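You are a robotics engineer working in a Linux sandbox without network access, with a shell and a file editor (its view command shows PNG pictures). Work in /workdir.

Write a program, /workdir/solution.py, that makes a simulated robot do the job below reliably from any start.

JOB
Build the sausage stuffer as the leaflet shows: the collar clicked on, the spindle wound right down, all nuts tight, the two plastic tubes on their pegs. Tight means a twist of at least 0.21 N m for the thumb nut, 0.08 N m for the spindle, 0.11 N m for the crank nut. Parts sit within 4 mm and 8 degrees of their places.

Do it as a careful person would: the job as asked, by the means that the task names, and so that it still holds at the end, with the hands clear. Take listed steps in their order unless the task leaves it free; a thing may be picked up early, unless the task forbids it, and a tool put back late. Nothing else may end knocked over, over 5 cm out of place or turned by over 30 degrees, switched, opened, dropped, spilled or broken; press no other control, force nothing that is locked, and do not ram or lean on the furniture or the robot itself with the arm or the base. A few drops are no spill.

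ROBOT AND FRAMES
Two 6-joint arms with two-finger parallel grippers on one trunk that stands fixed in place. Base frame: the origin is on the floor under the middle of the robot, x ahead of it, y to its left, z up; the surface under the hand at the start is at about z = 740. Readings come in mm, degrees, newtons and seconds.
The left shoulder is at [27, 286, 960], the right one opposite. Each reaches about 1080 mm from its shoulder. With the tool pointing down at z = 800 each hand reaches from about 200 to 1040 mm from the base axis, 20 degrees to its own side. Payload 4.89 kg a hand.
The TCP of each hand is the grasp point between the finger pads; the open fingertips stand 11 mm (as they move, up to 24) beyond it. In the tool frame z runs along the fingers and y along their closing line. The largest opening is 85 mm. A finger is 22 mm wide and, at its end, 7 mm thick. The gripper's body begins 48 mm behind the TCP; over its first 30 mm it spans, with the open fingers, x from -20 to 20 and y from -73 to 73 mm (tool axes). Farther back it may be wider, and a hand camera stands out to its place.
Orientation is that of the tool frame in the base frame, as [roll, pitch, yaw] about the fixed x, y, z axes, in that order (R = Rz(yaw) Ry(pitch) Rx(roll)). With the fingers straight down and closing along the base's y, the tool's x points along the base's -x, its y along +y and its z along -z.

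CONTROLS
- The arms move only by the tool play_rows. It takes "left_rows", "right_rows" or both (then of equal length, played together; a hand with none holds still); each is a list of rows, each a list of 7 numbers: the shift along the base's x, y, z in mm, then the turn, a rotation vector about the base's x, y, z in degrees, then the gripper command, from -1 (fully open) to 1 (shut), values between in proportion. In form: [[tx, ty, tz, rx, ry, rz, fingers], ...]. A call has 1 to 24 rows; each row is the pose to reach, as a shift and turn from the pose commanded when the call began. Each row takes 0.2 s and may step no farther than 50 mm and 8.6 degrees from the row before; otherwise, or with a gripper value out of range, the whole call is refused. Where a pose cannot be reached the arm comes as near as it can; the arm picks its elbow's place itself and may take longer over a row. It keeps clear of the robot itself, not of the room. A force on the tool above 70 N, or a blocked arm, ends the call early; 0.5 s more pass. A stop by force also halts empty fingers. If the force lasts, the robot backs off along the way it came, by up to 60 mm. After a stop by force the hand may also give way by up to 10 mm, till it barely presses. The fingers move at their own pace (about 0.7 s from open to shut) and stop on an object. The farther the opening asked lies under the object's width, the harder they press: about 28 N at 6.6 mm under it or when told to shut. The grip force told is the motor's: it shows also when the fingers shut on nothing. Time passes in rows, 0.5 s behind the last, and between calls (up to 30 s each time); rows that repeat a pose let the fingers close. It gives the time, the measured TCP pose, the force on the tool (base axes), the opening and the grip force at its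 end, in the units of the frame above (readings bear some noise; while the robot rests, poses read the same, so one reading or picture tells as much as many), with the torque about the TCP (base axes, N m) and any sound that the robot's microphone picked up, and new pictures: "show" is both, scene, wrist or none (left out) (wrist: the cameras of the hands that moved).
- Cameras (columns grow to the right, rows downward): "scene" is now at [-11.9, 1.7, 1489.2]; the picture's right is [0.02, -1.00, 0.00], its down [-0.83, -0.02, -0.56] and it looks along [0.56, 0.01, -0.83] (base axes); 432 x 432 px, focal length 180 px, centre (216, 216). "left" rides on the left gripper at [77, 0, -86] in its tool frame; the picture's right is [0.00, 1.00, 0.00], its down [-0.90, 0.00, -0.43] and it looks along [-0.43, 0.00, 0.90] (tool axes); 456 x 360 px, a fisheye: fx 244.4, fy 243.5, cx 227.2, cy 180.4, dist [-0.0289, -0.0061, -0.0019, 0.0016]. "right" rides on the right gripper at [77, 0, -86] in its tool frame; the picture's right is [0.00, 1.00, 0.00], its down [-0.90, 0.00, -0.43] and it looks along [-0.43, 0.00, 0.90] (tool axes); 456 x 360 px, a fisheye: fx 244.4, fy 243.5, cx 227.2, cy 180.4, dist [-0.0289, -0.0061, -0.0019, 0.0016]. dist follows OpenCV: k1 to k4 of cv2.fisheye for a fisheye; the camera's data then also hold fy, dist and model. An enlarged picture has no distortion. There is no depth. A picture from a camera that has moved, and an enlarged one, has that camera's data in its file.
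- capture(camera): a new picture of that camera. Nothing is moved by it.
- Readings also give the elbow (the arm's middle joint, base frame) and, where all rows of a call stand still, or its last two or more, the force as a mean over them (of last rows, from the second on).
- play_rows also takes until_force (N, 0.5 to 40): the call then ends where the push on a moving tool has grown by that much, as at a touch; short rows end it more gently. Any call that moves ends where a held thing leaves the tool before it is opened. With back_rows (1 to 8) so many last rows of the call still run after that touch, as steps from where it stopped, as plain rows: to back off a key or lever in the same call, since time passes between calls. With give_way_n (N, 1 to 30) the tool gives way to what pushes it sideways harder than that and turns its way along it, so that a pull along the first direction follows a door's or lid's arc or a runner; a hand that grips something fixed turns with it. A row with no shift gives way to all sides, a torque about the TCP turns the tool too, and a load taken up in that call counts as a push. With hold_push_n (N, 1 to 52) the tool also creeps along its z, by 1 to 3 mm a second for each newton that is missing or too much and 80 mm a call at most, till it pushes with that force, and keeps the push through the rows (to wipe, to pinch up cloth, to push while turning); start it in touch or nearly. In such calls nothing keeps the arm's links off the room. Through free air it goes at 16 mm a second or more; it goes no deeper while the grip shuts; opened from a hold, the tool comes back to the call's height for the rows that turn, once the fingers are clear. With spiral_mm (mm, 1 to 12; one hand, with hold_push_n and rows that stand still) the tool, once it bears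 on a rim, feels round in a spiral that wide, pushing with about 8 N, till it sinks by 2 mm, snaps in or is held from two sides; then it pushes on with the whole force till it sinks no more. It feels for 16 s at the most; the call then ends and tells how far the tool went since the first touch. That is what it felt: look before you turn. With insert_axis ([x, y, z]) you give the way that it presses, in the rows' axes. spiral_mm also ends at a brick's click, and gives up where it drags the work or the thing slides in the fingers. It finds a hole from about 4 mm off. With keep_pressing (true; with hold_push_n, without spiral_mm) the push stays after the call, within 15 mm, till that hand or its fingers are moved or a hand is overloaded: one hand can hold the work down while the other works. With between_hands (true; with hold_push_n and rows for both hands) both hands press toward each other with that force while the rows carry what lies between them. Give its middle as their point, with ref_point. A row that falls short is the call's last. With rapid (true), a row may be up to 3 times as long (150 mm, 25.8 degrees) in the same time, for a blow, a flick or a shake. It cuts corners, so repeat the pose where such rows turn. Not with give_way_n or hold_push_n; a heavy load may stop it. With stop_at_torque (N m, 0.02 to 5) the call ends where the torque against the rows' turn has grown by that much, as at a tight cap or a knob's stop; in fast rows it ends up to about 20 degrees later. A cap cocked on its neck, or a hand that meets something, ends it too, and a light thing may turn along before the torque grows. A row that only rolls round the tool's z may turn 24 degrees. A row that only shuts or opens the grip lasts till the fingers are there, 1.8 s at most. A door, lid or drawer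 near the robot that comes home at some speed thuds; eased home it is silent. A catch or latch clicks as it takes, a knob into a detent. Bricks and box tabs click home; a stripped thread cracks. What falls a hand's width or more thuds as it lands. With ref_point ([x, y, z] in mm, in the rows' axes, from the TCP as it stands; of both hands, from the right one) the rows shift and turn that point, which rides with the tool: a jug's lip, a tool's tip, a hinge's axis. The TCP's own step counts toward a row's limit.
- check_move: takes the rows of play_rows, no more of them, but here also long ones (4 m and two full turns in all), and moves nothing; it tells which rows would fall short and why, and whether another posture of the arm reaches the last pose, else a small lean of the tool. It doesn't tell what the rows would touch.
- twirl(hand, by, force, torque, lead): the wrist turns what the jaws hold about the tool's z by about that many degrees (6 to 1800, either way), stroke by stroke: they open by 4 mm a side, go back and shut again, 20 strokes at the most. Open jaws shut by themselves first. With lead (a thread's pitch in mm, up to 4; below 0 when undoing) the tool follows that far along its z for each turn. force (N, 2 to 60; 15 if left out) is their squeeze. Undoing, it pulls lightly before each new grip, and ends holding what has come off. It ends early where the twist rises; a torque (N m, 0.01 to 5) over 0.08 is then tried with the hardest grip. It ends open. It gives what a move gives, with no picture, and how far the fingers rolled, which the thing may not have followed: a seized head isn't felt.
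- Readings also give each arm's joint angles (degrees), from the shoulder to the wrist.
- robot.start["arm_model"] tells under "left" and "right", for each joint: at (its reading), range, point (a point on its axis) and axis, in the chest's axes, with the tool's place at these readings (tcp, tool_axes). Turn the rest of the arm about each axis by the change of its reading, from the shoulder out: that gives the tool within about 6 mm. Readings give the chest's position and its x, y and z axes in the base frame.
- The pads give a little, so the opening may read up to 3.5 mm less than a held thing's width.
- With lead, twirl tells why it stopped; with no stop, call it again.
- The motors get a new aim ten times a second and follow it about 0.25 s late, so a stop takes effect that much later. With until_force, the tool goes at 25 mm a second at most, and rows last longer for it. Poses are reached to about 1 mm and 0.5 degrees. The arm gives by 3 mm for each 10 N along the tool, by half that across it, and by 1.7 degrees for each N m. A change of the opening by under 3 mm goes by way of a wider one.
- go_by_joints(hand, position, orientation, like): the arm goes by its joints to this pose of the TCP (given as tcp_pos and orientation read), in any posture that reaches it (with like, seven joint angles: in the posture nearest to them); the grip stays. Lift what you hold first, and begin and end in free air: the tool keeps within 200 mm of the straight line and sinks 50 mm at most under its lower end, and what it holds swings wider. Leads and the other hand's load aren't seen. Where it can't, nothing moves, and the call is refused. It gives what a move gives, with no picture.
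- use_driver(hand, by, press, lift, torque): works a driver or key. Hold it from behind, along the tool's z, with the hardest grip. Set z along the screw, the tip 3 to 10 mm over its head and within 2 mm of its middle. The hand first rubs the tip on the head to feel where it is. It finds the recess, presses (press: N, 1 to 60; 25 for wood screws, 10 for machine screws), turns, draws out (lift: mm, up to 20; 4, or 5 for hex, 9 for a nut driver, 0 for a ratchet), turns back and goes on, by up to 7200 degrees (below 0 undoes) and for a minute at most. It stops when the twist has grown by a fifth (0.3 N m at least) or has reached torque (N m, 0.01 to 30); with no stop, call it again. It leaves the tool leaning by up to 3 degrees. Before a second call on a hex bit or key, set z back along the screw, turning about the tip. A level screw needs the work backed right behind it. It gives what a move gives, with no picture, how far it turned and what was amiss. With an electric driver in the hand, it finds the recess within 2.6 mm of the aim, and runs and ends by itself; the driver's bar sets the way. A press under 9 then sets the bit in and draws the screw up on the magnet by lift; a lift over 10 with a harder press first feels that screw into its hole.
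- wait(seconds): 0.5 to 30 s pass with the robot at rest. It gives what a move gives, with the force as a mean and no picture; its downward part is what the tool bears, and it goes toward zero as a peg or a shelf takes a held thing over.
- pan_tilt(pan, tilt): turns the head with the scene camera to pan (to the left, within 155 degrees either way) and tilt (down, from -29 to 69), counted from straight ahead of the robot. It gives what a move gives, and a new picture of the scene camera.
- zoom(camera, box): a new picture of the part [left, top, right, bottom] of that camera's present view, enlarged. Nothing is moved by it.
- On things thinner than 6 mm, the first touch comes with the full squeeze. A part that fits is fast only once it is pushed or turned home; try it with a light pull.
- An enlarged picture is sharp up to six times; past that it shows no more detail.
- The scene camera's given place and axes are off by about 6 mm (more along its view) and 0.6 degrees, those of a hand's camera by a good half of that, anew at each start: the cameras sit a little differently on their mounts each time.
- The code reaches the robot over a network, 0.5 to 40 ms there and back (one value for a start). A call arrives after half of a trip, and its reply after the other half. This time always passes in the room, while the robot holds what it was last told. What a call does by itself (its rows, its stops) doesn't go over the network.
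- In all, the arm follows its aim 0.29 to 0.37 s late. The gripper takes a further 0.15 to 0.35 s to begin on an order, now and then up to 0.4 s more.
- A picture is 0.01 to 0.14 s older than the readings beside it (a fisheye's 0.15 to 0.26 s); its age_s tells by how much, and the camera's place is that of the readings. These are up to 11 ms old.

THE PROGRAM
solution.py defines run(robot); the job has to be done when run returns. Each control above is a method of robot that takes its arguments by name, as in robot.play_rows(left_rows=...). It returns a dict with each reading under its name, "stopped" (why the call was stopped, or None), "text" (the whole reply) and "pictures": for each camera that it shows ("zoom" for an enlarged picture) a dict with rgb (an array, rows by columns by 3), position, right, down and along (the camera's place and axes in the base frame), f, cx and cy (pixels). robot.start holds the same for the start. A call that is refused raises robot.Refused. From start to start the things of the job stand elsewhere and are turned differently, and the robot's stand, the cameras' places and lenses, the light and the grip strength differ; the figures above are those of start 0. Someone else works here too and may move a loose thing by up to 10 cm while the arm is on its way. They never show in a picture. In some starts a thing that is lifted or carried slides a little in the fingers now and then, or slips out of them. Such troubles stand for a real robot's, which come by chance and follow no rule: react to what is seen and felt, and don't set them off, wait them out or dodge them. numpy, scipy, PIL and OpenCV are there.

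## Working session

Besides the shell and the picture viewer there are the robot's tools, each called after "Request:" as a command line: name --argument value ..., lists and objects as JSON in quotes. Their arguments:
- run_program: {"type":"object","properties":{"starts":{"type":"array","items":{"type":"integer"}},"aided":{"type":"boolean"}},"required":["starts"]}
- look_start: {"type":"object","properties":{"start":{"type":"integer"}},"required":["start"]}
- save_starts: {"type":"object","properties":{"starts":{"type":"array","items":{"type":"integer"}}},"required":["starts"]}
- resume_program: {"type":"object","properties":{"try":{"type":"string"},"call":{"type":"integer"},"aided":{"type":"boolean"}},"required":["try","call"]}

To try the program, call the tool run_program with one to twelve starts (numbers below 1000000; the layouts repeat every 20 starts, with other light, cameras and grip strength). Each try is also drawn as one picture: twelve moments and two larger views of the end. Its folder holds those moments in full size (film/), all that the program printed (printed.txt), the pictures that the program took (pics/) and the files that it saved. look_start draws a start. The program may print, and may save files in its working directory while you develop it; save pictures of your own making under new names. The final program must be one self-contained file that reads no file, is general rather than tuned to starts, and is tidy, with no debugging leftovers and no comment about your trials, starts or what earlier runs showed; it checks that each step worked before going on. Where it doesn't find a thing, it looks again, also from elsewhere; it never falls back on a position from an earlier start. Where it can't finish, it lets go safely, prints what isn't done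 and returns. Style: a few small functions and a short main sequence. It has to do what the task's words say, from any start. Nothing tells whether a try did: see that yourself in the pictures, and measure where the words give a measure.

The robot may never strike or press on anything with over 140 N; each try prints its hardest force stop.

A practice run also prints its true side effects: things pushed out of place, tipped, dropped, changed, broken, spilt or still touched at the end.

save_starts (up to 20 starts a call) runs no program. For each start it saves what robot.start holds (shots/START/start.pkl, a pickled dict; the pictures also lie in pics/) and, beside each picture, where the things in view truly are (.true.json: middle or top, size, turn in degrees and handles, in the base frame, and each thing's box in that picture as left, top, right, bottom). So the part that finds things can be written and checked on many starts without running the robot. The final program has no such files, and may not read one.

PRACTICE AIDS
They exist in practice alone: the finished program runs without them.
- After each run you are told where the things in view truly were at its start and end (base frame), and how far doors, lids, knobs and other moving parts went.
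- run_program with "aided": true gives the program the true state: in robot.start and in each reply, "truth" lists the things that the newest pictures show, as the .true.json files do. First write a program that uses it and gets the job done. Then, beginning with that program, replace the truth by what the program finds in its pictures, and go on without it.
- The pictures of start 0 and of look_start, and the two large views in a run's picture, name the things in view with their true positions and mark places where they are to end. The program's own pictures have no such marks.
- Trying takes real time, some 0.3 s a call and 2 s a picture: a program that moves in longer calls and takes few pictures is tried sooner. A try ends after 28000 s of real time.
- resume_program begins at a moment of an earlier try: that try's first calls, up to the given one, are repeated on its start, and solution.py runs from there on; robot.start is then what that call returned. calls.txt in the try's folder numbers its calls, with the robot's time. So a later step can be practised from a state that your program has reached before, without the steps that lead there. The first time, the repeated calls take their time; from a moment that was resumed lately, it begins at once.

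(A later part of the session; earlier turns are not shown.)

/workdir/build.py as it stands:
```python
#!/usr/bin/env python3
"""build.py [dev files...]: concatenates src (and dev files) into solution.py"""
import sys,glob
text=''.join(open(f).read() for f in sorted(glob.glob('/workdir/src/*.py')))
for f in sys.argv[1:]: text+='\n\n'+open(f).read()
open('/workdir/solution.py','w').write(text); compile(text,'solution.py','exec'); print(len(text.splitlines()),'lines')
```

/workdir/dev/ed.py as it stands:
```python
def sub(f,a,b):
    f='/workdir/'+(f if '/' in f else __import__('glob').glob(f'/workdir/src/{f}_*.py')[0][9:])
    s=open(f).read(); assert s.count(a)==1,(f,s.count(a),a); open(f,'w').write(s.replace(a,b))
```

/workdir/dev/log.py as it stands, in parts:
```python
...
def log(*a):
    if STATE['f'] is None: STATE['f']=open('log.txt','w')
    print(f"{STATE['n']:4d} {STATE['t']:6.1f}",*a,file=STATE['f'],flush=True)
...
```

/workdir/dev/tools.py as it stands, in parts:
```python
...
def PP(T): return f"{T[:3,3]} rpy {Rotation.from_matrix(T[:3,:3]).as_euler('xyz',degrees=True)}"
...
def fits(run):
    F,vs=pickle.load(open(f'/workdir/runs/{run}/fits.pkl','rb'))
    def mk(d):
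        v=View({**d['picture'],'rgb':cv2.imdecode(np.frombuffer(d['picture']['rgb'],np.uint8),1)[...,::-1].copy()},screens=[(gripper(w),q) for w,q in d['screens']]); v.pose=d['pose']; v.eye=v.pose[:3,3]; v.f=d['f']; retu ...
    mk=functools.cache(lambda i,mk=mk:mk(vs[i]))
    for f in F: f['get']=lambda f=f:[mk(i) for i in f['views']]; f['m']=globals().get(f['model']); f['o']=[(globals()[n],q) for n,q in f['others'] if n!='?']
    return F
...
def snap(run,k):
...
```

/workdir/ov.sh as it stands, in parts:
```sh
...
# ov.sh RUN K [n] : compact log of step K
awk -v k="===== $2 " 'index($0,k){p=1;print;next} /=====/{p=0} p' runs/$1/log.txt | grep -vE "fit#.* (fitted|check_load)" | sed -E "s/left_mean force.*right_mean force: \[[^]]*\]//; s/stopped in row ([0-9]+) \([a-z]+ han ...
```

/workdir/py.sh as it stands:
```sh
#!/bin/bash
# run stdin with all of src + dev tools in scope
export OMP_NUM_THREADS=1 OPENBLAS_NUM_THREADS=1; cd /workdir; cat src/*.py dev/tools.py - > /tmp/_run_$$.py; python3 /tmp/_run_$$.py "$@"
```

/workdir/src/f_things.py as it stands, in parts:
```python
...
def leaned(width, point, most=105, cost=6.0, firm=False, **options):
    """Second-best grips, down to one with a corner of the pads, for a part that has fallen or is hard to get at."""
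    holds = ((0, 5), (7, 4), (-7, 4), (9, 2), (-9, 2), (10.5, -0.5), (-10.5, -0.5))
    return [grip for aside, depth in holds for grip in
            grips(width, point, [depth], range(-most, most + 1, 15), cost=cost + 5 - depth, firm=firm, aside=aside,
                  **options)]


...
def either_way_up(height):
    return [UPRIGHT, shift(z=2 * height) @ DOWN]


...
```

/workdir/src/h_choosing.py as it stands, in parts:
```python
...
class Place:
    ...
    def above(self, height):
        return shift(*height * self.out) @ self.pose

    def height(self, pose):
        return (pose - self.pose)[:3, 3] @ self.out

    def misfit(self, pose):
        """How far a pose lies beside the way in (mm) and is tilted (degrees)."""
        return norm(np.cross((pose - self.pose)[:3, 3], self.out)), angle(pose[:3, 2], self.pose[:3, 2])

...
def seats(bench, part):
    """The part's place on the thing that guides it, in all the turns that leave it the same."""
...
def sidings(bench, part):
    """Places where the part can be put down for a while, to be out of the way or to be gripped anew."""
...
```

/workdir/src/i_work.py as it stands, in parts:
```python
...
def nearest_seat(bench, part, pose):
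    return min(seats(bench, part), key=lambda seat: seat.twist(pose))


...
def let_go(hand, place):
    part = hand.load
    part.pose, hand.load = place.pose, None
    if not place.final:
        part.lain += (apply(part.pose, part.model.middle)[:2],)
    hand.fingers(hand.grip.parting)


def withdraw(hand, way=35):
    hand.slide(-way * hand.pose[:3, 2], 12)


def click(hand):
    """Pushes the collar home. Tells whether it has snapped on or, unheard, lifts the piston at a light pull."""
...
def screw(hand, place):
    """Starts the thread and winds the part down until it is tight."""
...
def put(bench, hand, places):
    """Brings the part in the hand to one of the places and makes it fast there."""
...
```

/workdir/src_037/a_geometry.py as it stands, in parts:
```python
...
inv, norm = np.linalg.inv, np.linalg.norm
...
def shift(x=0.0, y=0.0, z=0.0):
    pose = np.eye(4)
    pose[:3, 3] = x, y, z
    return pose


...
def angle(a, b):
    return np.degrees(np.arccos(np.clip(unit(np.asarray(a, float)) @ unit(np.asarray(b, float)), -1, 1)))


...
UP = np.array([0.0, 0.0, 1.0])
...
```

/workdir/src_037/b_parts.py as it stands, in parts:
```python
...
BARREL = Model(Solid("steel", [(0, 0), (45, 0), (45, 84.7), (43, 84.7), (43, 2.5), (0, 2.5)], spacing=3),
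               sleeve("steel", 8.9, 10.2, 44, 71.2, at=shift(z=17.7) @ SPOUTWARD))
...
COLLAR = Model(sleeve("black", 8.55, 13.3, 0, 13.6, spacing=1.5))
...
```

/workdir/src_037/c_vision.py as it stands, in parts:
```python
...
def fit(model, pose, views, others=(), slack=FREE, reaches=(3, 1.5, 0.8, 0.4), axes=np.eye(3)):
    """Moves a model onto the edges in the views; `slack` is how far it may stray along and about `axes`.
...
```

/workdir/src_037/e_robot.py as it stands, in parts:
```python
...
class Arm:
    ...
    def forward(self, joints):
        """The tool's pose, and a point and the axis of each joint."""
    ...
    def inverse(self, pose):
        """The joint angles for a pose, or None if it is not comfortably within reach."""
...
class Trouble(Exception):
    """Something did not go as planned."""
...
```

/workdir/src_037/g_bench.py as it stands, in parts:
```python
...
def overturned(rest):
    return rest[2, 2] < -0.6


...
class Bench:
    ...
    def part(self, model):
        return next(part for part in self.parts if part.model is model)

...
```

```bash
cd /workdir && python3 - <<'EOF'
import sys; sys.path.insert(0,'dev')
from ed import sub
sub('d','''    return max((pose @ change for change in part.guises), key=evidence)
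''','''    guises = [pose @ change for change in part.guises]
    return max((guise for guise in guises if part.model is not BARREL or not overturned(guise)), key=evidence)
''')
sub('g','''def overturned(rest):
    return rest[2, 2] < -0.6


''','')
sub('d','''def best_guise(''','''def overturned(pose):
    return pose[2, 2] < -0.6


def best_guise(''')
sub('f','''+ leaned(26.6, (0, 0, 6.8))),''','''+ leaned(26.6, (0, 0, 6.8), 180)),''')
sub('i','''        part.fast = screw(hand, place)
    else:
        part.fast = place.final and (part.model is not COLLAR or click(hand))
        let_go(hand, place)
    withdraw(hand)
''','''        part.fast = screw(hand, place)
    elif place.final and part.model is COLLAR and not click(hand):
        put(bench, hand, sidings(bench, part))
        part.pose = part.pose @ either_way_up(COLLAR.middle[2])[1]
        raise Trouble("it does not click this way up")
    else:
        part.fast = place.final
        let_go(hand, place)
    withdraw(hand)
''')
EOF
cat > dev/x_truth.py <<'EOF'
_locate0=locate
def locate(bench,part):
    r=_locate0(bench,part)
    t=bench.robot.capture(camera='left').get('truth')
    log('TRUTH',[ (x['centre'],x['tilt']) for x in (t or []) if 'collar' in x['name']],'believed tilt %.0f'%angle(part.pose[:3,2],UP))
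    return r
EOF
./py.sh <<'EOF'
print(COLLAR.middle)
f=fits('037_start15')[279]
b=snap('037_start15',6); s=seats(b,b.parts[6])[0]
p,sup=fit(COLLAR,s.above(s.entry-5),f['get'](),f['o']); print(PP(p),sup)
EOF
sed -n '/^ 464 /,/^ 472 /p' runs/037_start1/log.txt | cut -c1-130; python3 dev.py first=6 last=6 attempts=8 resume=037_start1 "lost=(480,101,747)" extra=dev/x_truth.py
```

```text
[ 0.01 -0.    6.8 ]
[ 567.67 -138.94  846.33] rpy [-0.52  3.89 -0.3 ] 0.2650424787857917
 464  798.6     1r [-0.4 -0.6  0.   0.   0.   0. ] r {'until_force': 4.0} -> [471.2 101.7 783.8] F [-0.4  0.3 -0.3] w 26.0 27.6  
 464  798.6 place [482.5 102.1 753.2] ASIDE 13 lean 28 misfit 0.3 0.2
 464  798.6 > feed
 465  800.4     6r [ 0.  0. -9.  0.  0.  0.] r {'until_force': 4.0} -> [470.5 101.6 775.6] F [-0.1  0.6 -0.6] w 26.0 27.2  
 466  801.5     3r [ 0.   0.  -4.3  0.   0.   0. ] r {'until_force': 4.0} -> [470.5 101.7 775. ] F [-0.4 -0.5  0.5] w 26.0 27.2 ST
 466  801.5 fed to 1.2
 467  802.9     2r [0. 0. 0. 0. 0. 0.] r  -> [470.5 101.7 775. ] F [0.4 0.1 0. ] w 34.1 0.0  left_mean force: [0.05, 0.12, -0.02] 
 468  804.1     3r [-16.6  -0.   30.8   0.    0.    0. ] r  -> [453.8 100.5 805.5] F [ 0.5 -0.2  0.4] w 34.1 0.1  
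 468  804.1 > locate collar
 470  809.7     24r [ -53.8 -620.5  284.2   -0.    28.3   -0.1] r  -> [ 402.9 -519.  1090.2] F [-0.4  0.1  0. ] w 34.1 0.0  
 471  810.7     2r [0. 0. 0. 0. 0. 0.] r  -> [ 402.3 -519.5 1090. ] F [-0.4 -0.2 -0.4] w 34.1 0.0  left_mean force: [-0.1, 0.1, -0
 473  815.0     18r [  76.2 -421.7 -195.3    5.4  -21.6   28.4] l  -> [476.4  97.1 895.4] F [0.5 1.2 0. ] w 45.9 0.0  left_mean fo
 476  819.2     17r [  4.5  14.3  -1.    0.   -0.2 -90. ] l  -> [481.2 111.1 893.4] F [ 0.1 -0.6  0. ] w 45.9 0.3  left_mean force
 477  819.2 fit#357 measure COLLAR sup 0.22 moved [-2.9  0.6 -1.2 -4.  18.3  1.9] at [479.6 102.7 752. ] tilt 48.5
 477  819.2 fit#358 measure COLLAR sup 0.76 moved [  1.8  -0.4  -0.6  -3.3 -10.6  -0.6] at [479.6 101.5 747.2] tilt 1.2
 477  819.2 fit#359 measure COLLAR sup 0.77 moved [-0.  -0.   0.  -0.4 -0.1  0. ] at [479.6 101.5 747.2] tilt 1.5
 477  819.2 fit#360 measure COLLAR sup 0.77 moved [ 0.   0.   2.9  0.5 -0.2 -0.3] at [479.7 101.5 747.1] tilt 1.1
 477  819.2 fit#361 measure COLLAR sup 0.77 moved [ 0.  -0.1 -3.  -0.4 -0.  -0.3] at [479.6 101.5 747.2] tilt 1.5
 477  819.2 > take collar
 477  819.2 > approach collar
 479  822.9     8r [ -2.6  -8.1 -81.7  18.2   9.6  -0.3] l  -> [478.9 103.7 811.3] F [ 0.  -0.3  0.4] w 40.9 0.0  left_mean force:
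 479  822.9 grip cost 2.0 lean 2 open 41 back 35 room 12 left
 480  822.9 fit#362 take COLLAR sup 0.87 moved [-0.   0.  -0.1 -0.   0.  -0. ] at [479.6 101.6 747.1] tilt 1.5
 480  822.9 fit#363 take COLLAR sup 0.72 moved [ 0.   0.1 -0.2  0.1  0.   0.1] at [479.6 101.6 747. ] tilt 1.4
 481  825.8     10r [  0.3  -1.5 -34.8   0.2   0.2   0.3] l {'until_force': 4.0} -> [478.9 101.8 777.6] F [ 0.   0.  -0.7] w 40.9 
 482  828.0     2r [0. 0. 0. 0. 0. 0.] l  -> [479.  101.8 777.7] F [-0.6  0.2  2.2] w 26.4 27.5  left_mean force: [-0.35, 0.16, 1.
 482  828.0 > put
 482  828.0 > hover
 482  828.0 > draw_out
 483  829.6     4r [ 0.  0. 30.  0.  0.  0.] l  -> [479.1 101.7 807.4] F [ 0.5  0.1 -0.7] w 26.4 27.6  
 485  833.7     16r [ 186.  -239.2  112.5    1.3    0.6    4.7] l  -> [ 663.9 -137.5  919. ] F [ 0.   0.6 -0.1] w 26.4 27.4  left_
 485  833.7 > check_host
 486  833.7 fit#364 check_host PISTON sup 0.59 moved [-0.6  0.   0.   0.  -0.   0. ] at [ 664.3 -137.3  759.7] tilt 0.0
 487  833.7 fit#365 fitted COLLAR sup 0.66 moved [ 0.1 -0.2 -0.6 -0.2 -0.1  0. ] at [ 663.9 -137.4  887.7] tilt 0.2
 487  833.7 fit#366 fitted COLLAR sup 0.64 moved [ 0.5 -1.   2.4 -0.8 -0.1 -0. ] at [ 664.4 -138.2  886.6] tilt 0.7
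 487  833.7 fit#367 fitted COLLAR sup 0.23 moved [ 0.4 -0.7  0.6 -2.5 -1.4 -0.1] at [ 664.3 -137.9  880.9] tilt 2.8
 487  833.7 fit#368 fitted COLLAR sup 0.27 moved [-1.   1.2  0.2  1.   0.9  0. ] at [ 662.9 -135.9  876.4] tilt 1.4
 487  833.7 fit#369 fitted COLLAR sup 0.22 moved [ 0.   0.1 -0.1  3.4  2.1 -0. ] at [ 663.9 -137.1  872.2] tilt 4.0
 487  833.7 fit#370 fitted COLLAR sup 0.15 moved [-0.1 -0.   0.4 -3.3 -2.1 -0. ] at [ 663.8 -137.2  868.7] tilt 3.9
 487  833.7 fit#371 fitted COLLAR sup 0.14 moved [ 0.4 -1.   0.2 -1.2 -0.9  0. ] at [ 664.3 -138.1  864.4] tilt 1.5
 487  833.7 fit#372 fitted COLLAR sup 0.08 moved [ 0.3 -0.6  0.1  0.1  0.1  0. ] at [ 664.2 -137.8  860.4] tilt 0.2
 488  836.3     7r [  0.4   0.2 -31.5   0.    0.    0. ] l {'until_force': 4.0} -> [ 665.2 -136.6  888.2] F [-0.1  0.  -0.8] w 26.
 489  837.1     1r [-0.9 -0.7 -0.7  0.   0.   0. ] l {'until_force': 4.0} -> [ 664.2 -137.5  888.3] F [1.  0.4 0.4] w 26.4 27.5  
 489  837.1 place [ 664.3 -137.3  794.7] final lean 0 misfit 0.2 0.2
 489  837.1 > feed
 490  839.1     7r [ 0.   0.  -9.8  0.   0.   0. ] l {'until_force': 4.0} -> [ 663.6 -138.3  877.4] F [1.3 1.  0.3] w 26.4 27.6  
 491  841.6     9r [  0.    0.  -41.4   0.    0.    0. ] l {'until_force': 4.0} -> [ 664.4 -137.6  835.2] F [-0.8  0.3 -0.4] w 26.
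 492  842.8     3r [ 0.   0.  -4.2  0.   0.   0. ] l {'until_force': 4.0} -> [ 664.5 -137.7  832.3] F [-0.3  0.6  0.4] w 26.4 27.5
 492  842.8 fed to 6.3
 492  842.8 > click
 493  845.0     11r [  0.   0. -12.   0.   0.   0.] l {'until_force': 4.0} -> [ 664.5 -137.9  825.2] F [ 0.2 -0.3  0.8] w 26.4 28.
 494  846.3     3r [0. 0. 7. 0. 0. 0.] l  -> [ 664.3 -137.6  832.3] F [-0.5 -0.5 -0.5] w 26.4 27.2  
 495  847.3     2r [0. 0. 0. 0. 0. 0.] l  -> [ 664.4 -137.6  832.2] F [ 0.4 -0.2  0. ] w 26.4 27.4  left_mean force: [0.07, -0.06,
 496  850.3     11r [  0.   0. -12.   0.   0.   0.] l {'until_force': 8.0} -> [ 664.3 -138.2  824.8] F [0.3 0.2 0.3] w 26.4 27.8 S
 497  851.7     2r [0. 0. 0. 0. 0. 0.] l  -> [ 664.2 -138.2  824.7] F [0.8 0.3 0. ] w 33.6 0.0  left_mean force: [-0.04, 0.12, 0.2
 498  853.0     3r [-0.1 -0.1 35.   0.   0.   0. ] l  -> [ 665.4 -137.5  859.4] F [0.7 0.1 0.6] w 33.6 0.1  
 498  853.0 > locate collar
 500  857.3     18r [16.8 13.9 75.9 -1.7 -8.7 94. ] l  -> [ 680.8 -123.7  936.3] F [-0.1 -0.4 -0.5] w 40.2 0.0  left_mean force: [
 503  862.5     22r [ -13.6  -35.9   -1.    -0.2   -0.1 -119.8] l  -> [ 668.  -159.7  934.9] F [-0.2 -0.3  0.2] w 40.2 0.0  left_m
 504  862.5 fit#373 measure COLLAR sup 0.71 moved [-0.6 -0.7 -1.  -0.2  3.7 -1.3] at [ 663.6 -138.   793.7] tilt 3.7
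 504  862.5 fit#374 measure COLLAR sup 0.73 moved [ 0.1  0.4 -4.7  5.7  0.1  0.9] at [ 664.4 -136.9  794. ] tilt 5.7
 504  862.5 fit#375 measure COLLAR sup 0.67 moved [ 0.5  0.4 -4.7  4.8 -1.2  1.1] at [ 664.7 -136.8  795. ] tilt 4.9
 504  862.5 fit#376 measure COLLAR sup 0.67 moved [ 0.5  0.5 -7.4  4.8 -1.4  2.7] at [ 664.7 -136.7  795.2] tilt 5.0
 504  862.5 fit#377 measure COLLAR sup 0.71 moved [-0.6 -0.7 -1.  -0.2  3.7 -1.3] at [ 663.6 -138.   793.7] tilt 3.7
 504  862.5 fit#378 measure COLLAR sup 0.73 moved [-0.  -0.  -0.   0.   0.1 -0.2] at [ 664.4 -136.9  794. ] tilt 5.7
 504  862.5 fit#379 measure COLLAR sup 0.75 moved [-0.4 -0.9  1.4 -3.5  1.5 -3. ] at [ 664.  -137.5  792.4] tilt 2.6
 504  862.5 fit#380 measure COLLAR sup 0.72 moved [-0.3  0.2 -2.9 -0.5  1.3 -0.1] at [ 664.2 -137.   794.1] tilt 5.3
 504  862.5 > take collar
 504  862.5 > approach collar
 506  870.2     24r [-174.8  642.9  172.6    5.1    4.7   68.9] l  -> [ 493.4  482.1 1106.6] F [ 0.4  0.5 -0.1] w 40.2 0.1  
 507  872.0     6r [-93.2  36.8 -17.8   0.4   1.2  13.7] l  -> [ 400.5  520.1 1089.2] F [ 0.4 -0.3 -0.7] w 40.2 0.0  left_mean for
 507  872.0 TROUBLE approach there is no room to grip it
 507  872.0 > recover
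 508  877.4     2r [0. 0. 0. 0. 0. 0.] l  -> [ 400.5  520.1 1089.2] F [ 0.4 -0.6 -0.1] w 47.6 0.0  left_mean force: [0.02, 0.05, -
 509  878.7     2r [0. 0. 0. 0. 0. 0.] r  -> [ 402.8 -519.5 1089.6] F [-0.5  0.1 -0.2] w 40.8 0.1  left_mean force: [-0.16, 0.04, 
 509  878.7 > locate collar
 511  884.4     24r [ 300.5 -618.2 -136.6    0.2   -7.8   -2.6] l  -> [698.3 -98.3 951.7] F [-0.2  0.7 -0.3] w 47.6 0.0  
 512  886.0     5r [-14.3 -40.2 -17.3  -0.4  -0.3  -0.1] l  -> [ 684.7 -139.5  935. ] F [ 0.1 -0.6  0. ] w 47.6 0.0  left_mean for
 515  891.2     22r [ -32.5  -16.7    0.3    0.     0.4 -120.2] l  -> [ 653.6 -155.5  935.5] F [-0.3 -0.2 -0.4] w 47.6 0.1  left_m
 516  891.2 fit#381 measure COLLAR sup 0.70 moved [-1.  -0.4 -0.5  0.8  5.2 -2.1] at [ 663.3 -137.7  794.2] tilt 5.3
 516  891.2 fit#382 measure COLLAR sup 0.72 moved [-0.4 -0.1 -4.3  3.2  2.2  0.3] at [ 663.8 -137.3  794.4] tilt 3.9
 516  891.2 fit#383 measure COLLAR sup 0.72 moved [-0.3  0.  -5.3  3.7  1.5  1.1] at [ 664.  -137.2  794.4] tilt 4.0
 516  891.2 fit#384 measure COLLAR sup 0.69 moved [-0.3 -0.3 -8.   2.1  1.7  0.1] at [ 664.  -137.6  794.7] tilt 2.7
 516  891.2 fit#385 measure COLLAR sup 0.69 moved [-0.7 -0.4  0.7  1.2  3.   0.1] at [ 663.6 -137.7  793.2] tilt 3.2
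 516  891.2 fit#386 measure COLLAR sup 0.72 moved [-0.1 -0.1  0.  -0.6  0.7 -1. ] at [ 663.9 -137.4  794.4] tilt 3.8
 516  891.2 fit#387 measure COLLAR sup 0.74 moved [-0.2 -0.5  1.6 -2.3  0.8 -1.5] at [ 663.8 -137.5  792.9] tilt 2.7
 516  891.2 fit#388 measure COLLAR sup 0.73 moved [-0.2  0.1 -2.9 -0.6  0.7 -0.8] at [ 663.9 -137.3  794.5] tilt 3.8
 516  891.2 > take collar
 516  891.2 > approach collar
 518  898.9     24r [-209.4  660.4  165.6    8.3    4.   112.5] l  -> [ 442.5  505.2 1101. ] F [ 0.5  0.  -0.2] w 47.6 0.0  
 519  900.5     5r [-44.2  15.1 -11.4   0.5   0.4  10. ] l  -> [ 399.8  520.1 1089. ] F [-0.1  0.1 -1.1] w 47.6 0.1  left_mean for
 519  900.5 TROUBLE approach there is no room to grip it
 519  900.5 > recover
 520  905.2     2r [0. 0. 0. 0. 0. 0.] l  -> [ 399.9  520.1 1089. ] F [ 0.2  0.4 -0.4] w 54.6 0.1  left_mean force: [0.06, -0.15, 
 521  906.7     2r [0. 0. 0. 0. 0. 0.] r  -> [ 402.8 -519.5 1089.6] F [-0.5 -0.7  0.4] w 47.9 0.1  left_mean force: [-0.08, 0.03, 
 521  906.7 > locate collar
 523  913.1     24r [ 291.9 -634.4 -146.5    1.6   -8.    17. ] l  -> [ 692.7 -113.1  943.9] F [ 0.8 -0.1 -0.3] w 54.6 0.0  
 524  915.4     4r [ -6.  -16.3  -7.2  -0.2  -0.2   0.3] l  -> [ 687.1 -130.1  936.5] F [-0.5 -0.6  0.1] w 54.6 0.0  left_mean for
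 527  920.6     22r [ -27.7  -29.1   -1.2    0.1    0.3 -119.7] l  -> [ 657.6 -160.5  935.5] F [-0.2  0.2 -0.7] w 54.6 0.0  left_m
 528  920.6 fit#389 measure COLLAR sup 0.71 moved [-0.8 -0.7 -1.6 -0.2  4.4 -0.9] at [ 663.5 -137.9  793. ] tilt 4.4
 528  920.6 fit#390 measure COLLAR sup 0.71 moved [-0.4 -0.2 -5.1  3.6  2.6  2.6] at [ 663.9 -137.4  793.6] tilt 4.4
 528  920.6 fit#391 measure COLLAR sup 0.72 moved [ 0.1 -0.4 -5.6  2.4  0.5  1.3] at [ 664.4 -137.6  794.1] tilt 2.5
 528  920.6 fit#392 measure COLLAR sup 0.65 moved [ 0.9 -1.7 -7.9 -3.8 -3.4 -1. ] at [ 665.2 -139.   794.8] tilt 5.1
 528  920.6 fit#393 measure COLLAR sup 0.72 moved [-0.8 -0.7  0.1 -0.3  4.4 -1.4] at [ 663.5 -137.9  793.1] tilt 4.4
 528  920.6 fit#394 measure COLLAR sup 0.72 moved [-0.6 -0.1 -0.4 -0.   2.9  0.6] at [ 663.8 -137.7  793.7] tilt 4.2
 528  920.6 fit#395 measure COLLAR sup 0.78 moved [-0.5 -0.2  0.4 -0.8  1.9 -0.1] at [ 663.9 -137.7  791.6] tilt 2.9
 528  920.6 fit#396 measure COLLAR sup 0.71 moved [-0.5  0.1 -3.2 -0.1  2.   0.1] at [ 663.9 -137.7  793.9] tilt 3.4
 528  920.6 > take collar
 528  920.6 > approach collar
 530  928.3     24r [-188.8  654.8  169.1    6.2    4.7   89.6] l  -> [ 470.4  494.3 1104.6] F [ 0.4 -0.2 -0.4] w 54.6 0.1  
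 531  929.9     5r [-68.8  25.7 -14.9   0.5   0.8  12.8] l  -> [ 401.5  520.4 1090. ] F [ 0.   0.3 -0.3] w 54.6 0.0  left_mean for
 531  929.9 TROUBLE approach there is no room to grip it
 531  929.9 > recover
 532  934.1     2r [0. 0. 0. 0. 0. 0.] l  -> [ 400.6  520.6 1089.9] F [-0.4 -0.5  0. ] w 61.5 0.1  left_mean force: [0.03, -0.05, 
 533  935.6     2r [0. 0. 0. 0. 0. 0.] r  -> [ 402.8 -519.5 1089.6] F [ 0.6 -0.2 -0.9] w 54.9 0.0  left_mean force: [0.15, 0.09, 0
 533  935.6 > locate collar
 535  941.1     24r [ 262.8 -658.5 -152.7    6.1  -17.2   37. ] l  -> [ 663.4 -138.   937.3] F [-0.5  0.3  0.6] w 61.5 0.1  
 536  942.2     2r [0. 0. 0. 0. 0. 0.] l  -> [ 663.6 -137.7  937.6] F [0.  0.5 0.3] w 61.5 0.0  left_mean force: [0.0, 0.17, -0.35
 539  947.4     22r [   3.6  -21.9   -2.3    4.3   11.1 -119.6] l  -> [ 666.6 -160.   933.6] F [-0.1  0.3  1.1] w 61.5 0.0  left_m
 540  947.4 fit#397 measure COLLAR sup 0.70 moved [-0.8 -0.9 -0.8  0.6  3.9 -0.7] at [ 663.5 -138.2  793.8] tilt 3.9
 540  947.4 fit#398 measure COLLAR sup 0.71 moved [-0.8 -0.9 -4.9  1.   4.   0.4] at [ 663.5 -138.2  793.8] tilt 4.1
 540  947.4 fit#399 measure COLLAR sup 0.69 moved [-0.7 -0.7 -6.3  1.5  4.   1.5] at [ 663.6 -137.9  793.4] tilt 4.3
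 540  947.4 fit#400 measure COLLAR sup 0.43 moved [ 0.8 -0.2 -1.5 -2.9 -3.6  0.5] at [ 665.1 -137.4  801.2] tilt 4.7
 540  947.4 fit#401 measure COLLAR sup 0.74 moved [-0.7 -0.8  2.4  1.6  3.4 -0.3] at [ 663.6 -138.1  794. ] tilt 3.7
 540  947.4 fit#402 measure COLLAR sup 0.75 moved [ 0.  -0.   0.   0.1 -0.1  0.2] at [ 663.6 -138.1  794. ] tilt 3.7
 540  947.4 fit#403 measure COLLAR sup 0.73 moved [ 0.1 -0.5  1.6 -2.4 -0.5  0.6] at [ 663.5 -138.5  792.6] tilt 3.0
 540  947.4 fit#404 measure COLLAR sup 0.74 moved [-0.2  0.1 -3.   0.1 -0.2  0.7] at [ 663.6 -138.1  794.1] tilt 3.7
 540  947.4 > take collar
 540  947.4 > approach collar
 542  952.0     9r [ -2.3  22.7 -71.1   7.7   2.4  22.3] l  -> [ 663.9 -136.   863.3] F [ 0.5 -0.6  0.9] w 33.7 0.0  left_mean for
 542  952.0 grip cost 6.5 lean 0 open 34 back 35 room 5 left
 543  952.0 fit#405 take COLLAR sup 0.88 moved [-0.1 -0.   0.   0.  -0.   0. ] at [ 664.2 -137.3  794.1] tilt 0.0
 544  954.9     11r [  0.4  -1.3 -36.8   0.    0.4   0.2] l {'until_force': 4.0} -> [ 664.8 -137.5  825.9] F [ 0.   0.3 -0.4] w 33
 545  957.0     2r [0. 0. 0. 0. 0. 0.] l  -> [ 664.8 -137.6  826. ] F [ 0.3 -0.1 -1.1] w 25.5 27.6  left_mean force: [-0.07, -0.08
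 545  957.0 > put
 545  957.0 > feed
 545  957.0 fed to -0.6
 545  957.0 > click
 546  958.4     11r [  0.   0. -12.   0.   0.   0.] l {'until_force': 4.0} -> [ 664.8 -137.6  826. ] F [ 0.  -0.5  0.4] w 25.5 27.
 547  959.6     3r [0. 0. 7. 0. 0. 0.] l  -> [ 664.9 -137.3  833.1] F [-0.7 -0.3  0.2] w 25.5 27.2  
 548  960.6     2r [0. 0. 0. 0. 0. 0.] l  -> [ 664.9 -137.4  832.9] F [ 0.6  0.1 -0.3] w 25.5 27.8  left_mean force: [0.16, -0.12,
 549  963.4     11r [  0.   0. -12.   0.   0.   0.] l {'until_force': 8.0} -> [ 664.9 -138.3  826. ] F [-1.8 -1.2  8.5] w 25.5 27.
 550  965.3     2r [0. 0. 0. 0. 0. 0.] l  -> [ 664.9 -138.3  826.1] F [-1.1  0.1 -0.2] w 34.0 0.0  left_mean force: [0.07, 0.14, 0
 551  966.5     3r [ 0.1 -0.  35.   0.   0.   0. ] l  -> [ 664.7 -138.2  856.5] F [0.4 0.7 0.5] w 34.0 0.1  
 551  966.5 FAILED collar [0. 0. 0.] tilt 0.0 279s cpu 33
 551  966.5 > finish
 553  972.9     24r [-199.2  635.9  247.3    0.1   -0.1   52.8] l  -> [ 466.1  497.2 1104.8] F [0.  0.  0.4] w 34.0 0.0  
 554  975.4     5r [-65.5  22.3 -14.1   0.    0.    7.4] l  -> [ 398.7  520.8 1089.2] F [-0.2  1.1 -0.3] w 34.0 0.0  left_mean for
resume at call 404
2014 lines
```

```bash
cd /workdir && python3 - <<'EOF'
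import sys; sys.path.insert(0,'dev')
from ed import sub
sub('i','''    seat, lost = nearest_seat(bench, part, pose), part.pose is None
    if seat.misfit(pose)[0] < 30 and -5 < seat.height(pose) < (np.inf if lost else seat.entry):
        return [seat.above(height) for height in np.unique([0, 4, 8, seat.drop, (seat.entry - 5) * lost])]
''','''    seat = nearest_seat(bench, part, pose)
    if seat.misfit(pose)[0] < 30 and -5 < seat.height(pose) < (np.inf if part.pose is None else seat.entry):
        return [seat.above(height) for height in np.unique([0, 4, 8, seat.drop])]
''')
EOF
python3 dev.py first=6 last=6 attempts=8 resume=037_start1 "lost=(480,101,747)" extra=dev/x_truth.py
```

```text
resume at call 404
2014 lines
```

Request:
resume_program --try "037_start1" --call 471 --aided true

```text
start 1: the program ran to its end; ended at 1020 s after 137 calls; force stops 0; side effects: none; picture: runs/038_start1/film.png
truly, at the start (base frame, mm): stuffer base middle [664.0, -137.0, 825.0], turned -87.0 degrees; stuffer barrel middle [722.0, 66.0, 790.0], turned -87.0 degrees; steel tube middle [535.0, 26.0, 766.0], turned -87.0 degrees; locking fork middle [644.0, 52.0, 777.0], turned -87.0 degrees; piston middle [728.0, 216.0, 794.0], turned -87.0 degrees; piston seal middle [512.0, 227.0, 760.0], turned 85.0 degrees; seal plate middle [624.0, 211.0, 765.0], turned -87.0 degrees; stuffer bridge middle [685.0, -370.0, 765.0], turned -90.0 degrees; spacer middle [760.0, -300.0, 810.0], turned -90.0 degrees; washer middle [615.0, -300.0, 757.0], turned -90.0 degrees; white tube middle [761.0, -410.0, 790.0], turned 40.0 degrees; spacer middle [760.0, -355.0, 810.0], turned -90.0 degrees; washer middle [615.0, -355.0, 757.0], turned -90.0 degrees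; black tube middle [729.0, -495.0, 790.0], turned -13.0 degrees; crank middle [837.0, -529.0, 763.0], turned 100.0 degrees; stem collar middle [476.0, 86.0, 755.0], turned -15.0 degrees
truly, at the end (base frame, mm): stuffer base middle [664.0, -137.0, 825.0], turned -87.0 degrees; stuffer barrel middle [651.0, -138.0, 798.0], turned -87.0 degrees; steel tube middle [570.0, -142.0, 773.0], turned -90.0 degrees; locking fork middle [606.0, -139.0, 785.0], turned 93.0 degrees; piston middle [665.0, -137.0, 806.0], turned -126.0 degrees; piston seal middle [665.0, -137.0, 772.0], turned 85.0 degrees; seal plate middle [665.0, -137.0, 786.0], turned -172.0 degrees; stuffer bridge middle [685.0, -370.0, 765.0], turned -90.0 degrees; spacer middle [760.0, -300.0, 810.0], turned -90.0 degrees; washer middle [615.0, -300.0, 757.0], turned -90.0 degrees; white tube middle [761.0, -410.0, 790.0], turned 40.0 degrees; spacer middle [760.0, -355.0, 810.0], turned -90.0 degrees; washer middle [615.0, -355.0, 757.0], turned -90.0 degrees; black tube middle [729.0, -495.0, 790.0], turned -13.0 degrees; crank middle [837.0, -529.0, 763.0], turned 100.0 degrees; stem collar middle [665.0, -137.0, 802.0], turned 172.0 degrees
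Trouble with the collar: it does not click this way up.
Trouble with the collar: the left hand fell short of its aim.
Trouble with the collar: the left hand fell short of its aim.
t 1019 cpu 18 rss 255
```

```bash
cd /workdir; grep -E "(done|FAILED|TROUBLE|NOT|SEARCH|CRASH|grip cost|place|fed to|=====|heard|TRUTH)" runs/038_start1/log.txt | sed 's/left_mean.*heard/heard/' | cut -c1-170; grep -B7 "fell short" runs/038_start1/log.txt | grep -v fit# | sed 's/left_mean force.*//' | cut -c1-220
```

```text
   0    0.0 ===== 6 collar
   9  822.7 SEARCH collar [480.  101.  749.7] 130 -> [479.6 101.8 754.3] tilt 1
  16  832.7 TRUTH [([480.0, 102.0, 755.0], 180)] believed tilt 1
  18  836.7 grip cost 2.0 lean 1 open 41 back 35 room 12 left
  27  849.2 place [ 664.7 -137.4  794.7] final lean 0 misfit 0.3 0.5
  30  855.1 fed to 5.8
  40  871.9 place [485.9 102.1 747.1] ASIDE 10 lean 2 misfit 0.5 0.2
  42  874.9 fed to -0.3
  44  877.6 TROUBLE put it does not click this way up
  53  888.4 TRUTH [([485.0, 101.0, 755.0], 180)] believed tilt 179
  55  895.1 grip cost 9.0 lean 46 open 41 back 35 room 12 left
  64  909.1 place [556.6 105.5 760.3] ASIDE 19 lean 45 misfit 0.3 0.3
  65  911.3 fed to 3.1
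  74  922.9 TRUTH [([550.0, 107.0, 761.0], 90)] believed tilt 90
  76  926.7 grip cost 8.0 lean 45 open 41 back 35 room 12 left
  84  940.4 TROUBLE hover the left hand fell short of its aim
  86  944.0 TROUBLE hover the left hand fell short of its aim
  92  953.2 place [612.8 124.8 747.1] ASIDE 11 lean 45 misfit 0.0 0.2
  93  955.2 fed to 4.2
 109  979.4 TRUTH [([614.0, 126.0, 755.0], 0)] believed tilt 1
 111  983.3 grip cost 2.0 lean 1 open 41 back 35 room 12 left
 124  999.5 place [ 664.5 -137.5  794.7] final lean 1 misfit 0.6 0.3
 127 1005.2 fed to 5.6
 128 1007.5     11r [  0.   0. -12.   0.   0.   0.] l {'until_force': 4.0} -> [ 664.9 -137.3  823.9] F [-0.3 -0.3  0.5] w 26.7 27.1 STOP stopped in row 9 (left hand): the
 137 1019.3 TRUTH [([665.0, -137.0, 802.0], 0)] believed tilt 2
 137 1019.3 done collar [-0.3  0.5 -1.3] tilt 2.5 1019s cpu 16
  84  940.4     7r [ -1.1  -1.7 -33.3   0.    0.    0. ] l {'until_force': 4.0} -> [618.2 108.9 786.1] F [-0.4 -0.1 -0.2] w 26.9 22.0  the left wrist leant on something, up to 48 N hardest press of base, trunk or arm so 
  84  940.4 TROUBLE hover the left hand fell short of its aim
  84  940.4 > recover
  85  942.4     2r [0. 0. 0. 0. 0. 0.] r  -> [ 402.7 -519.6 1089.4] F [-0.7 -0.2  0. ] w 47.9 0.0  
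  85  942.4 > put
  85  942.4 > hover
  85  942.4 > draw_out
  86  944.0     4r [ 0.  0. 30.  0.  0.  0.] l  -> [615.4 109.4 807.9] F [-0.2 -0.6  0.5] w 26.9 22.3  the left wrist leant on something, up to 48 N hardest press of base, trunk or arm so far: 50 N
  86  944.0 TROUBLE hover the left hand fell short of its aim
```

```bash
cd /workdir && grep -c "leant" runs/*/log.txt | grep -v ":0"; sed -n '/^  74 /,/^  93 /p' runs/038_start1/log.txt | grep -v "fit#" | grep -v " > " | sed 's/left_mean force[^]]*]//;s/right_mean force[^]]*]//' | cut -c1-330; sed -n '1,/^class Hand/p' src/e_robot.py; ls runs/038_start1/film
```

```text
runs/025_start213/log.txt:20
runs/025_start214/log.txt:4
runs/025_start218/log.txt:37
runs/027_start318/log.txt:2
runs/038_start1/log.txt:3
  74  922.9 TRUTH [([550.0, 107.0, 761.0], 90)] believed tilt 90
  76  926.7     10r [-30.1   5.6 -97.    6.6 -22.1 -30.8] l  -> [511.1 106.2 796.7] F [-1.3 -0.1 -0.2] w 40.3 0.0   
  76  926.7 grip cost 8.0 lean 45 open 41 back 35 room 12 left
  78  929.5     10r [ 24.8   0.8 -23.3  -0.2  -0.2  -0.3] l {'until_force': 4.0} -> [535.2 106.4 774.4] F [ 0.  -0.2 -0.7] w 40.3 0.1  
  79  930.9     2r [0. 0. 0. 0. 0. 0.] l  -> [535.2 106.5 774.3] F [ 0.7  0.8 -0.7] w 26.9 22.7   
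  80  932.4     4r [ 0.  0. 30.  0.  0.  0.] l  -> [535.3 106.6 804.6] F [0.3 0.7 0.4] w 26.9 22.3  
  82  938.0     24r [ 81.2   4.5   6.4  58.1  76.2 -58.8] l  -> [617.4 112.8 811.5] F [-0.4  0.1 -0.3] w 26.9 22.6   
  84  940.4     7r [ -1.1  -1.7 -33.3   0.    0.    0. ] l {'until_force': 4.0} -> [618.2 108.9 786.1] F [-0.4 -0.1 -0.2] w 26.9 22.0  the left wrist leant on something, up to 48 N hardest press of base, trunk or arm so far: 48 N
  84  940.4 TROUBLE hover the left hand fell short of its aim
  85  942.4     2r [0. 0. 0. 0. 0. 0.] r  -> [ 402.7 -519.6 1089.4] F [-0.7 -0.2  0. ] w 47.9 0.0    the left wrist leant on something, up to 50 N hardest press of base, trunk or arm so far: 50 N
  86  944.0     4r [ 0.  0. 30.  0.  0.  0.] l  -> [615.4 109.4 807.9] F [-0.2 -0.6  0.5] w 26.9 22.3  the left wrist leant on something, up to 48 N hardest press of base, trunk or arm so far: 50 N
  86  944.0 TROUBLE hover the left hand fell short of its aim
  87  946.0     2r [0. 0. 0. 0. 0. 0.] r  -> [ 402.7 -519.1 1090. ] F [ 0.4  0.3 -0.2] w 54.9 0.0    hardest press of base, trunk or arm so far: 50 N
  89  950.0     16r [11.5 15.3  3.4 -0.2 -0.2 75. ] l  -> [626.6 124.7 811.1] F [0.1 0.2 0.5] w 26.9 22.4    hardest press of base, trunk or arm so far: 50 N
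  91  952.4     7r [  0.3   0.  -32.7   0.    0.    0. ] l {'until_force': 4.0} -> [626.9 123.7 778.4] F [0.1 0.4 0.2] w 26.9 21.8  hardest press of base, trunk or arm so far: 50 N
  92  953.2     1r [0. 1. 0. 0. 0. 0.] l {'until_force': 4.0} -> [626.9 124.7 778.7] F [-0.1  0.  -0.7] w 26.9 22.4  hardest press of base, trunk or arm so far: 50 N
  92  953.2 place [612.8 124.8 747.1] ASIDE 11 lean 45 misfit 0.0 0.2
  93  955.2     7r [ 0.   0.  -9.3  0.   0.   0. ] l {'until_force': 4.0} -> [626.9 125.9 772.6] F [-0.9  1.1  0.8] w 26.9 22.1 STOP stopped in row 7 (left hand): the force on the tool changed by as much as was asked; the commanded pose now lies on the row's line, as far along as the tool got hardest press of base, trunk or arm 


# ---------------------------------------------------------------- room to move

def fingertip(opening):
    """How far the fingertips stand beyond the TCP."""
    return np.sqrt(57 ** 2 - (opening / 2 - 5) ** 2) - 32.5


ACROSS = turn("xyz", 90, 0, 90)
WRIST = (block("black", 40, 84, 0, 0, -100, -48, spacing=4), rod("black", (38, -150), (38, -100), spacing=5),
         block("black", 24, 28, -43, 0, -122, -83, spacing=4))
HOUSING = Model(block("black", 60, 28, 65, 0, -112, -80, spacing=4))


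@functools.cache
def gripper(opening):
    inner, tip = opening / 2, fingertip(opening)
    pad = [(inner, tip), (inner + 7, tip), (inner + 7, tip - 38), (inner, tip - 38)]
    back = [(inner + 6, tip - 6), (inner + 13.5, tip - 9), (inner + 13.5, tip - 38), (inner + 6, tip - 38)]
    links = [(inner, tip - 38), (inner + 18, tip - 36), (inner + 30, tip - 45), (max(inner + 30, 62), -64),
             (68, -92), (12, -92), (12, -48)]
    return Model(*WRIST, *(Solid("black", np.multiply(outline, (side, 1)), span=(-half, half), at=ACROSS, spacing=fine)
                           for outline, half, fine in ((pad, 11, 2), (back, 7.5, 3), (links, 19.5, 4))
                           for side in SIDES))


class Terrain:
    """The height of the things on the table, in cells of 1 mm."""
    CORNER, SIZE = np.array([100, -900]), (1100, 1700)

    def __init__(self, shapes, table, ceiling=np.inf):
        self.heights, self.grown = np.zeros(self.SIZE, np.uint16), {}
        self.table = table
        for model, pose in shapes:
            points = apply(pose, model.skin)
            points = points[points[:, 2] < table + ceiling]
            np.maximum.at(self.heights, self.cells(points), (10 * (points[:, 2] - table)).clip(0).astype(np.uint16))

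    def cells(self, points):
        return tuple(np.rint(points[:, :2] - self.CORNER).astype(int).clip(0, np.subtract(self.SIZE, 1)).T)

    def room(self, points, margin):
        """How far the points could sink, with everything grown sideways by the margin."""
        if margin not in self.grown:
            kernel = cv2.getStructuringElement(cv2.MORPH_ELLIPSE if 2 < margin < 10 else cv2.MORPH_RECT,
                                               (2 * margin + 1,) * 2)
            self.grown[margin] = cv2.dilate(self.heights, kernel)
        return (points[:, 2] - self.table - self.grown[margin][self.cells(points)] / 10).min(initial=np.inf)


class Underpass(Terrain):
    """The terrain with the space under the bridge left open."""

    def __init__(self, shapes, table):
        super().__init__(shapes, table)
        self.floor = Terrain(shapes, table, 135)

    def room(self, points, margin):
        low = points[:, 2] < self.table + 125
        return min(self.floor.room(points[low], margin), super().room(points[~low], margin))


class Arm:
    """The joints of one arm."""
    SPARE = (10, 10, -1, 3, 10, 10, 6)
    BALL = 60 * unit(np.array([way for way in itertools.product((-1, 0, 1), repeat=3) if any(way)], float))

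    def __init__(self, start, name):
        chain, chest = start["arm_model"][name], pose_of(start["chest position"], np.transpose(start["chest axes"]))
        self.rest, self.limits = np.array(chain["at"]), np.array(chain["range"])
        self.points, self.axes = apply(chest, chain["point"]), np.array(chain["axis"]) @ chest[:3, :3].T
        self.tool = chest @ pose_of(chain["tcp"], np.transpose(chain["tool_axes"]))
        self.shoulder, self.walls = self.points[0], np.full(2, np.inf)

    def forward(self, joints):
        """The tool's pose, and a point and the axis of each joint."""
        carried, points, axes = np.eye(4), [], []
        for point, axis, change in zip(self.points, self.axes, joints - self.rest):
            points.append(apply(carried, point))
            axes.append(carried[:3, :3] @ axis)
            turned = cv2.Rodrigues(axis * np.radians(change))[0]
            carried = carried @ pose_of(point - turned @ point, turned)
        return carried @ self.tool, np.array(points), np.array(axes)

    def inverse(self, pose):
        """The joint angles for a pose, or None if it is not comfortably within reach."""
        joints = self.rest.copy()
        for _ in range(25):
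            tool, points, axes = self.forward(joints)
            error = step_to(tool, pose)
            if norm(error) < 0.2:
                joints[6] = (joints[6] + 180) % 360 - 180
                spare = np.minimum(joints - self.limits[:, 0], self.limits[:, 1] - joints)
                at_ease = (spare >= self.SPARE).all() and 25 < joints[5] < 155
                return joints if at_ease and self.leeway(joints) > 12 else None
            jacobian = np.hstack([np.radians(np.cross(axes, tool[:3, 3] - points)), axes]).T
            step = np.linalg.lstsq(jacobian, error, rcond=None)[0]
            joints += step * min(1, 25 / np.abs(step[:6]).max())
        return None

    def skin(self, joints):
        """Points round the forearm and the wrist."""
        tool, points, _ = self.forward(joints)
        points = np.vstack([points[3:6], apply(tool, (0, 0, -230))])
        middles = np.vstack([np.linspace(a, b, int(norm(b - a) / 40) + 2) for a, b in zip(points, points[1:])])
        return (middles[:, None] + self.BALL).reshape(-1, 3)

    def leeway(self, joints):
        """How far the arm is from the walls ahead and on the right."""
        return (self.walls - self.skin(joints)[:, :2] * (1, -1)).min()


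# ---------------------------------------------------------------- a hand

TOUCH = 4.0


class Trouble(Exception):
    """Something did not go as planned."""


def between(start, end, pace=45.0, swing=8.0):
    """Poses that lead straight from one pose to another, in steps of at most `pace` mm and `swing` degrees."""
    step = step_to(start, end)
    count = int(max(norm(step[:3]) / pace, norm(step[3:]) / swing)) + 1
    return [nudged(start, step * k / count) for k in range(1, count + 1)]


class Hand:
00_0s.png
01_45s.png
02_76s.png
03_138s.png
04_195s.png
05_245s.png
06_344s.png
07_426s.png
08_596s.png
09_819s.png
10_908s.png
11_1020s.png
```

View /workdir/runs/038_start1/film.png

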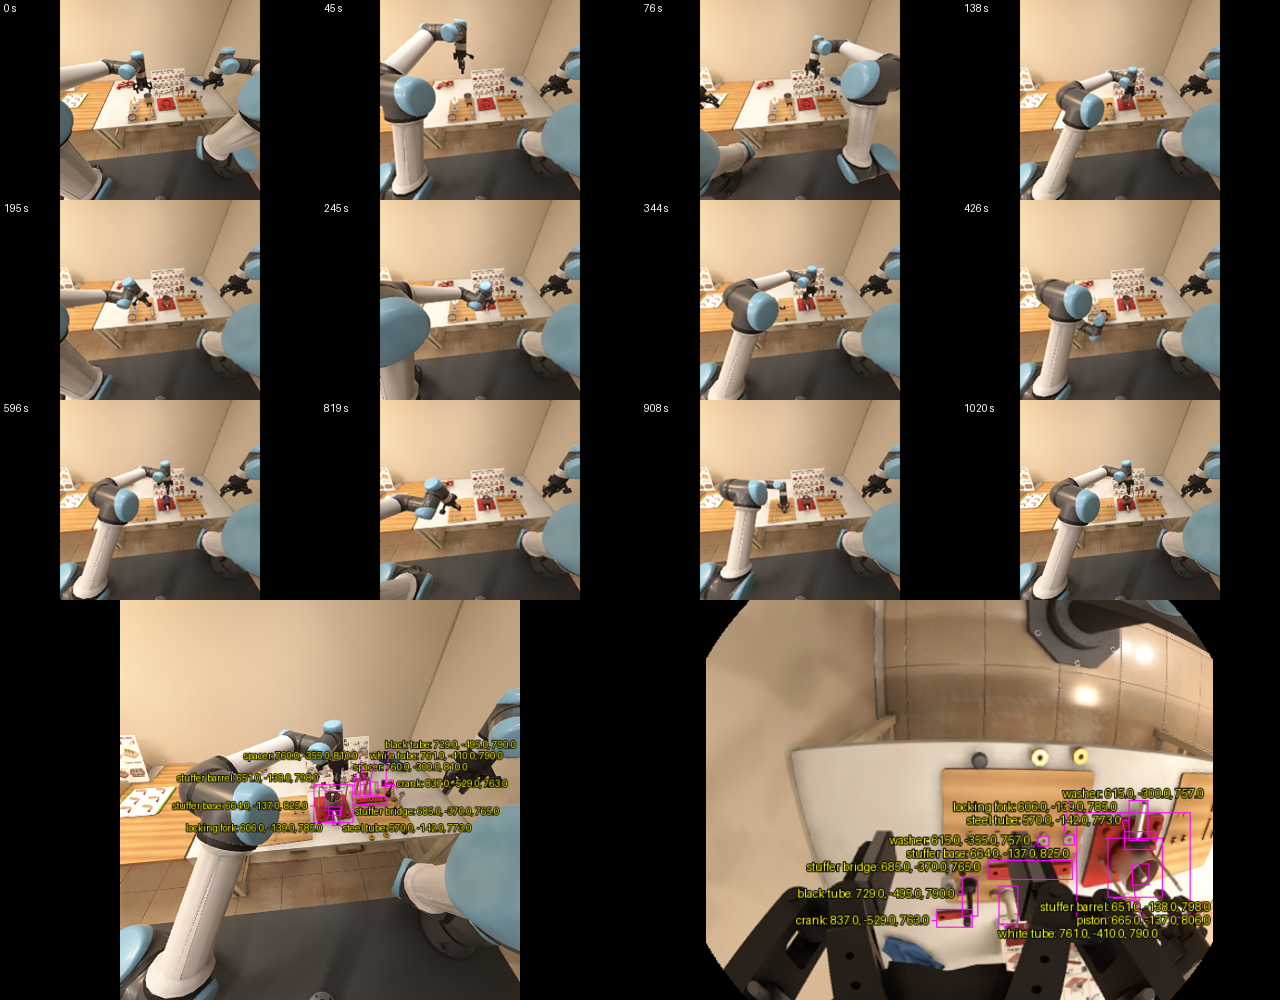

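```bash
cd /workdir; ./py.sh <<'EOF'
b=snap('037_start1',6); h=b.hands[1]
F=fits('038_start1')
print(h.arm.limits.T, h.arm.rest)
seen=set()
for k,f in enumerate(F):
    if f['caller']=='fitted' and tuple(f['views']) not in seen:
        seen.add(tuple(f['views']))
        v=f['get']()[0]; T=v.pose@inv(h.mount); j=h.arm.inverse(T)
        print(k,T[:3,3],'z',T[:3,2],'x',T[:3,0],j)
        if j is not None and abs(T[0,3]-617)<6: print(h.arm.forward(j)[1]); print(h.arm.forward(j)[2]); print(h.arm.inverse(shift(z=-33)@T))
print(b.boards[-1].pose[:3,3], b.leaflet.pose[:3,3])
EOF
```

```text
[[-170.  -95.    0.    2.  -66. -170. -175.]
 [ 170.  112.    0.  164.  273.  170.  175.]] [ 22.09  14.76   0.    88.92 103.68  89.99  22.12]
8 [ 665.62 -135.42  914.06] z [ 0.  0. -1.] x [-0.54  0.84  0.  ] [ 33.25  50.15  -0.    51.08 101.27  90.34 -24.25]
16 [486.27 105.03 816.36] z [-0.01  0.   -1.  ] x [-1.    0.01  0.01] [ 21.81  21.71  -0.   117.32 138.73  89.96  21.43]
30 [564.68 107.65 811.26] z [-0.7   0.01 -0.71] x [-0.71  0.01  0.7 ] [14.57 48.3  -0.   70.71 75.2  80.13 10.05]
44 [617.71 116.14 809.07] z [-0.18  0.68 -0.71] x [-0.18  0.69  0.71] [ 27.89  50.35   0.    69.46  85.93 121.43 -37.81]
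[[  59.73  420.02  960.  ]
 [  -4.79  298.    960.  ]
 [  -4.79  298.    960.  ]
 [ 345.77  260.84 1231.19]
 [ 646.42  101.78 1036.32]
 [ 587.09  -10.52 1036.29]
 [ 642.78   19.03  909.74]]
[[ 0.    0.   -1.  ]
 [ 0.47  0.88  0.  ]
 [ 0.    0.    0.  ]
 [ 0.47  0.88  0.  ]
 [-0.47 -0.88  0.  ]
 [ 0.73 -0.39 -0.56]
 [ 0.18 -0.68  0.71]]
[ 27.89  52.82  -0.    70.18  89.13 121.43 -37.81]
52 [623.39 125.77 808.65] z [-0.7   0.01 -0.71] x [-0.71  0.    0.7 ] [12.24 54.68  0.   58.59 69.43 81.88  8.54]
72 [ 665.15 -138.7   914.3 ] z [ 0.01 -0.   -1.  ] x [-0.54  0.84 -0.01] [ 33.36  50.19   0.    51.06 101.64  89.99 -24.29]
[ 635.25 -404.1   739.69] [ 833.01 -219.58  741.19]
```

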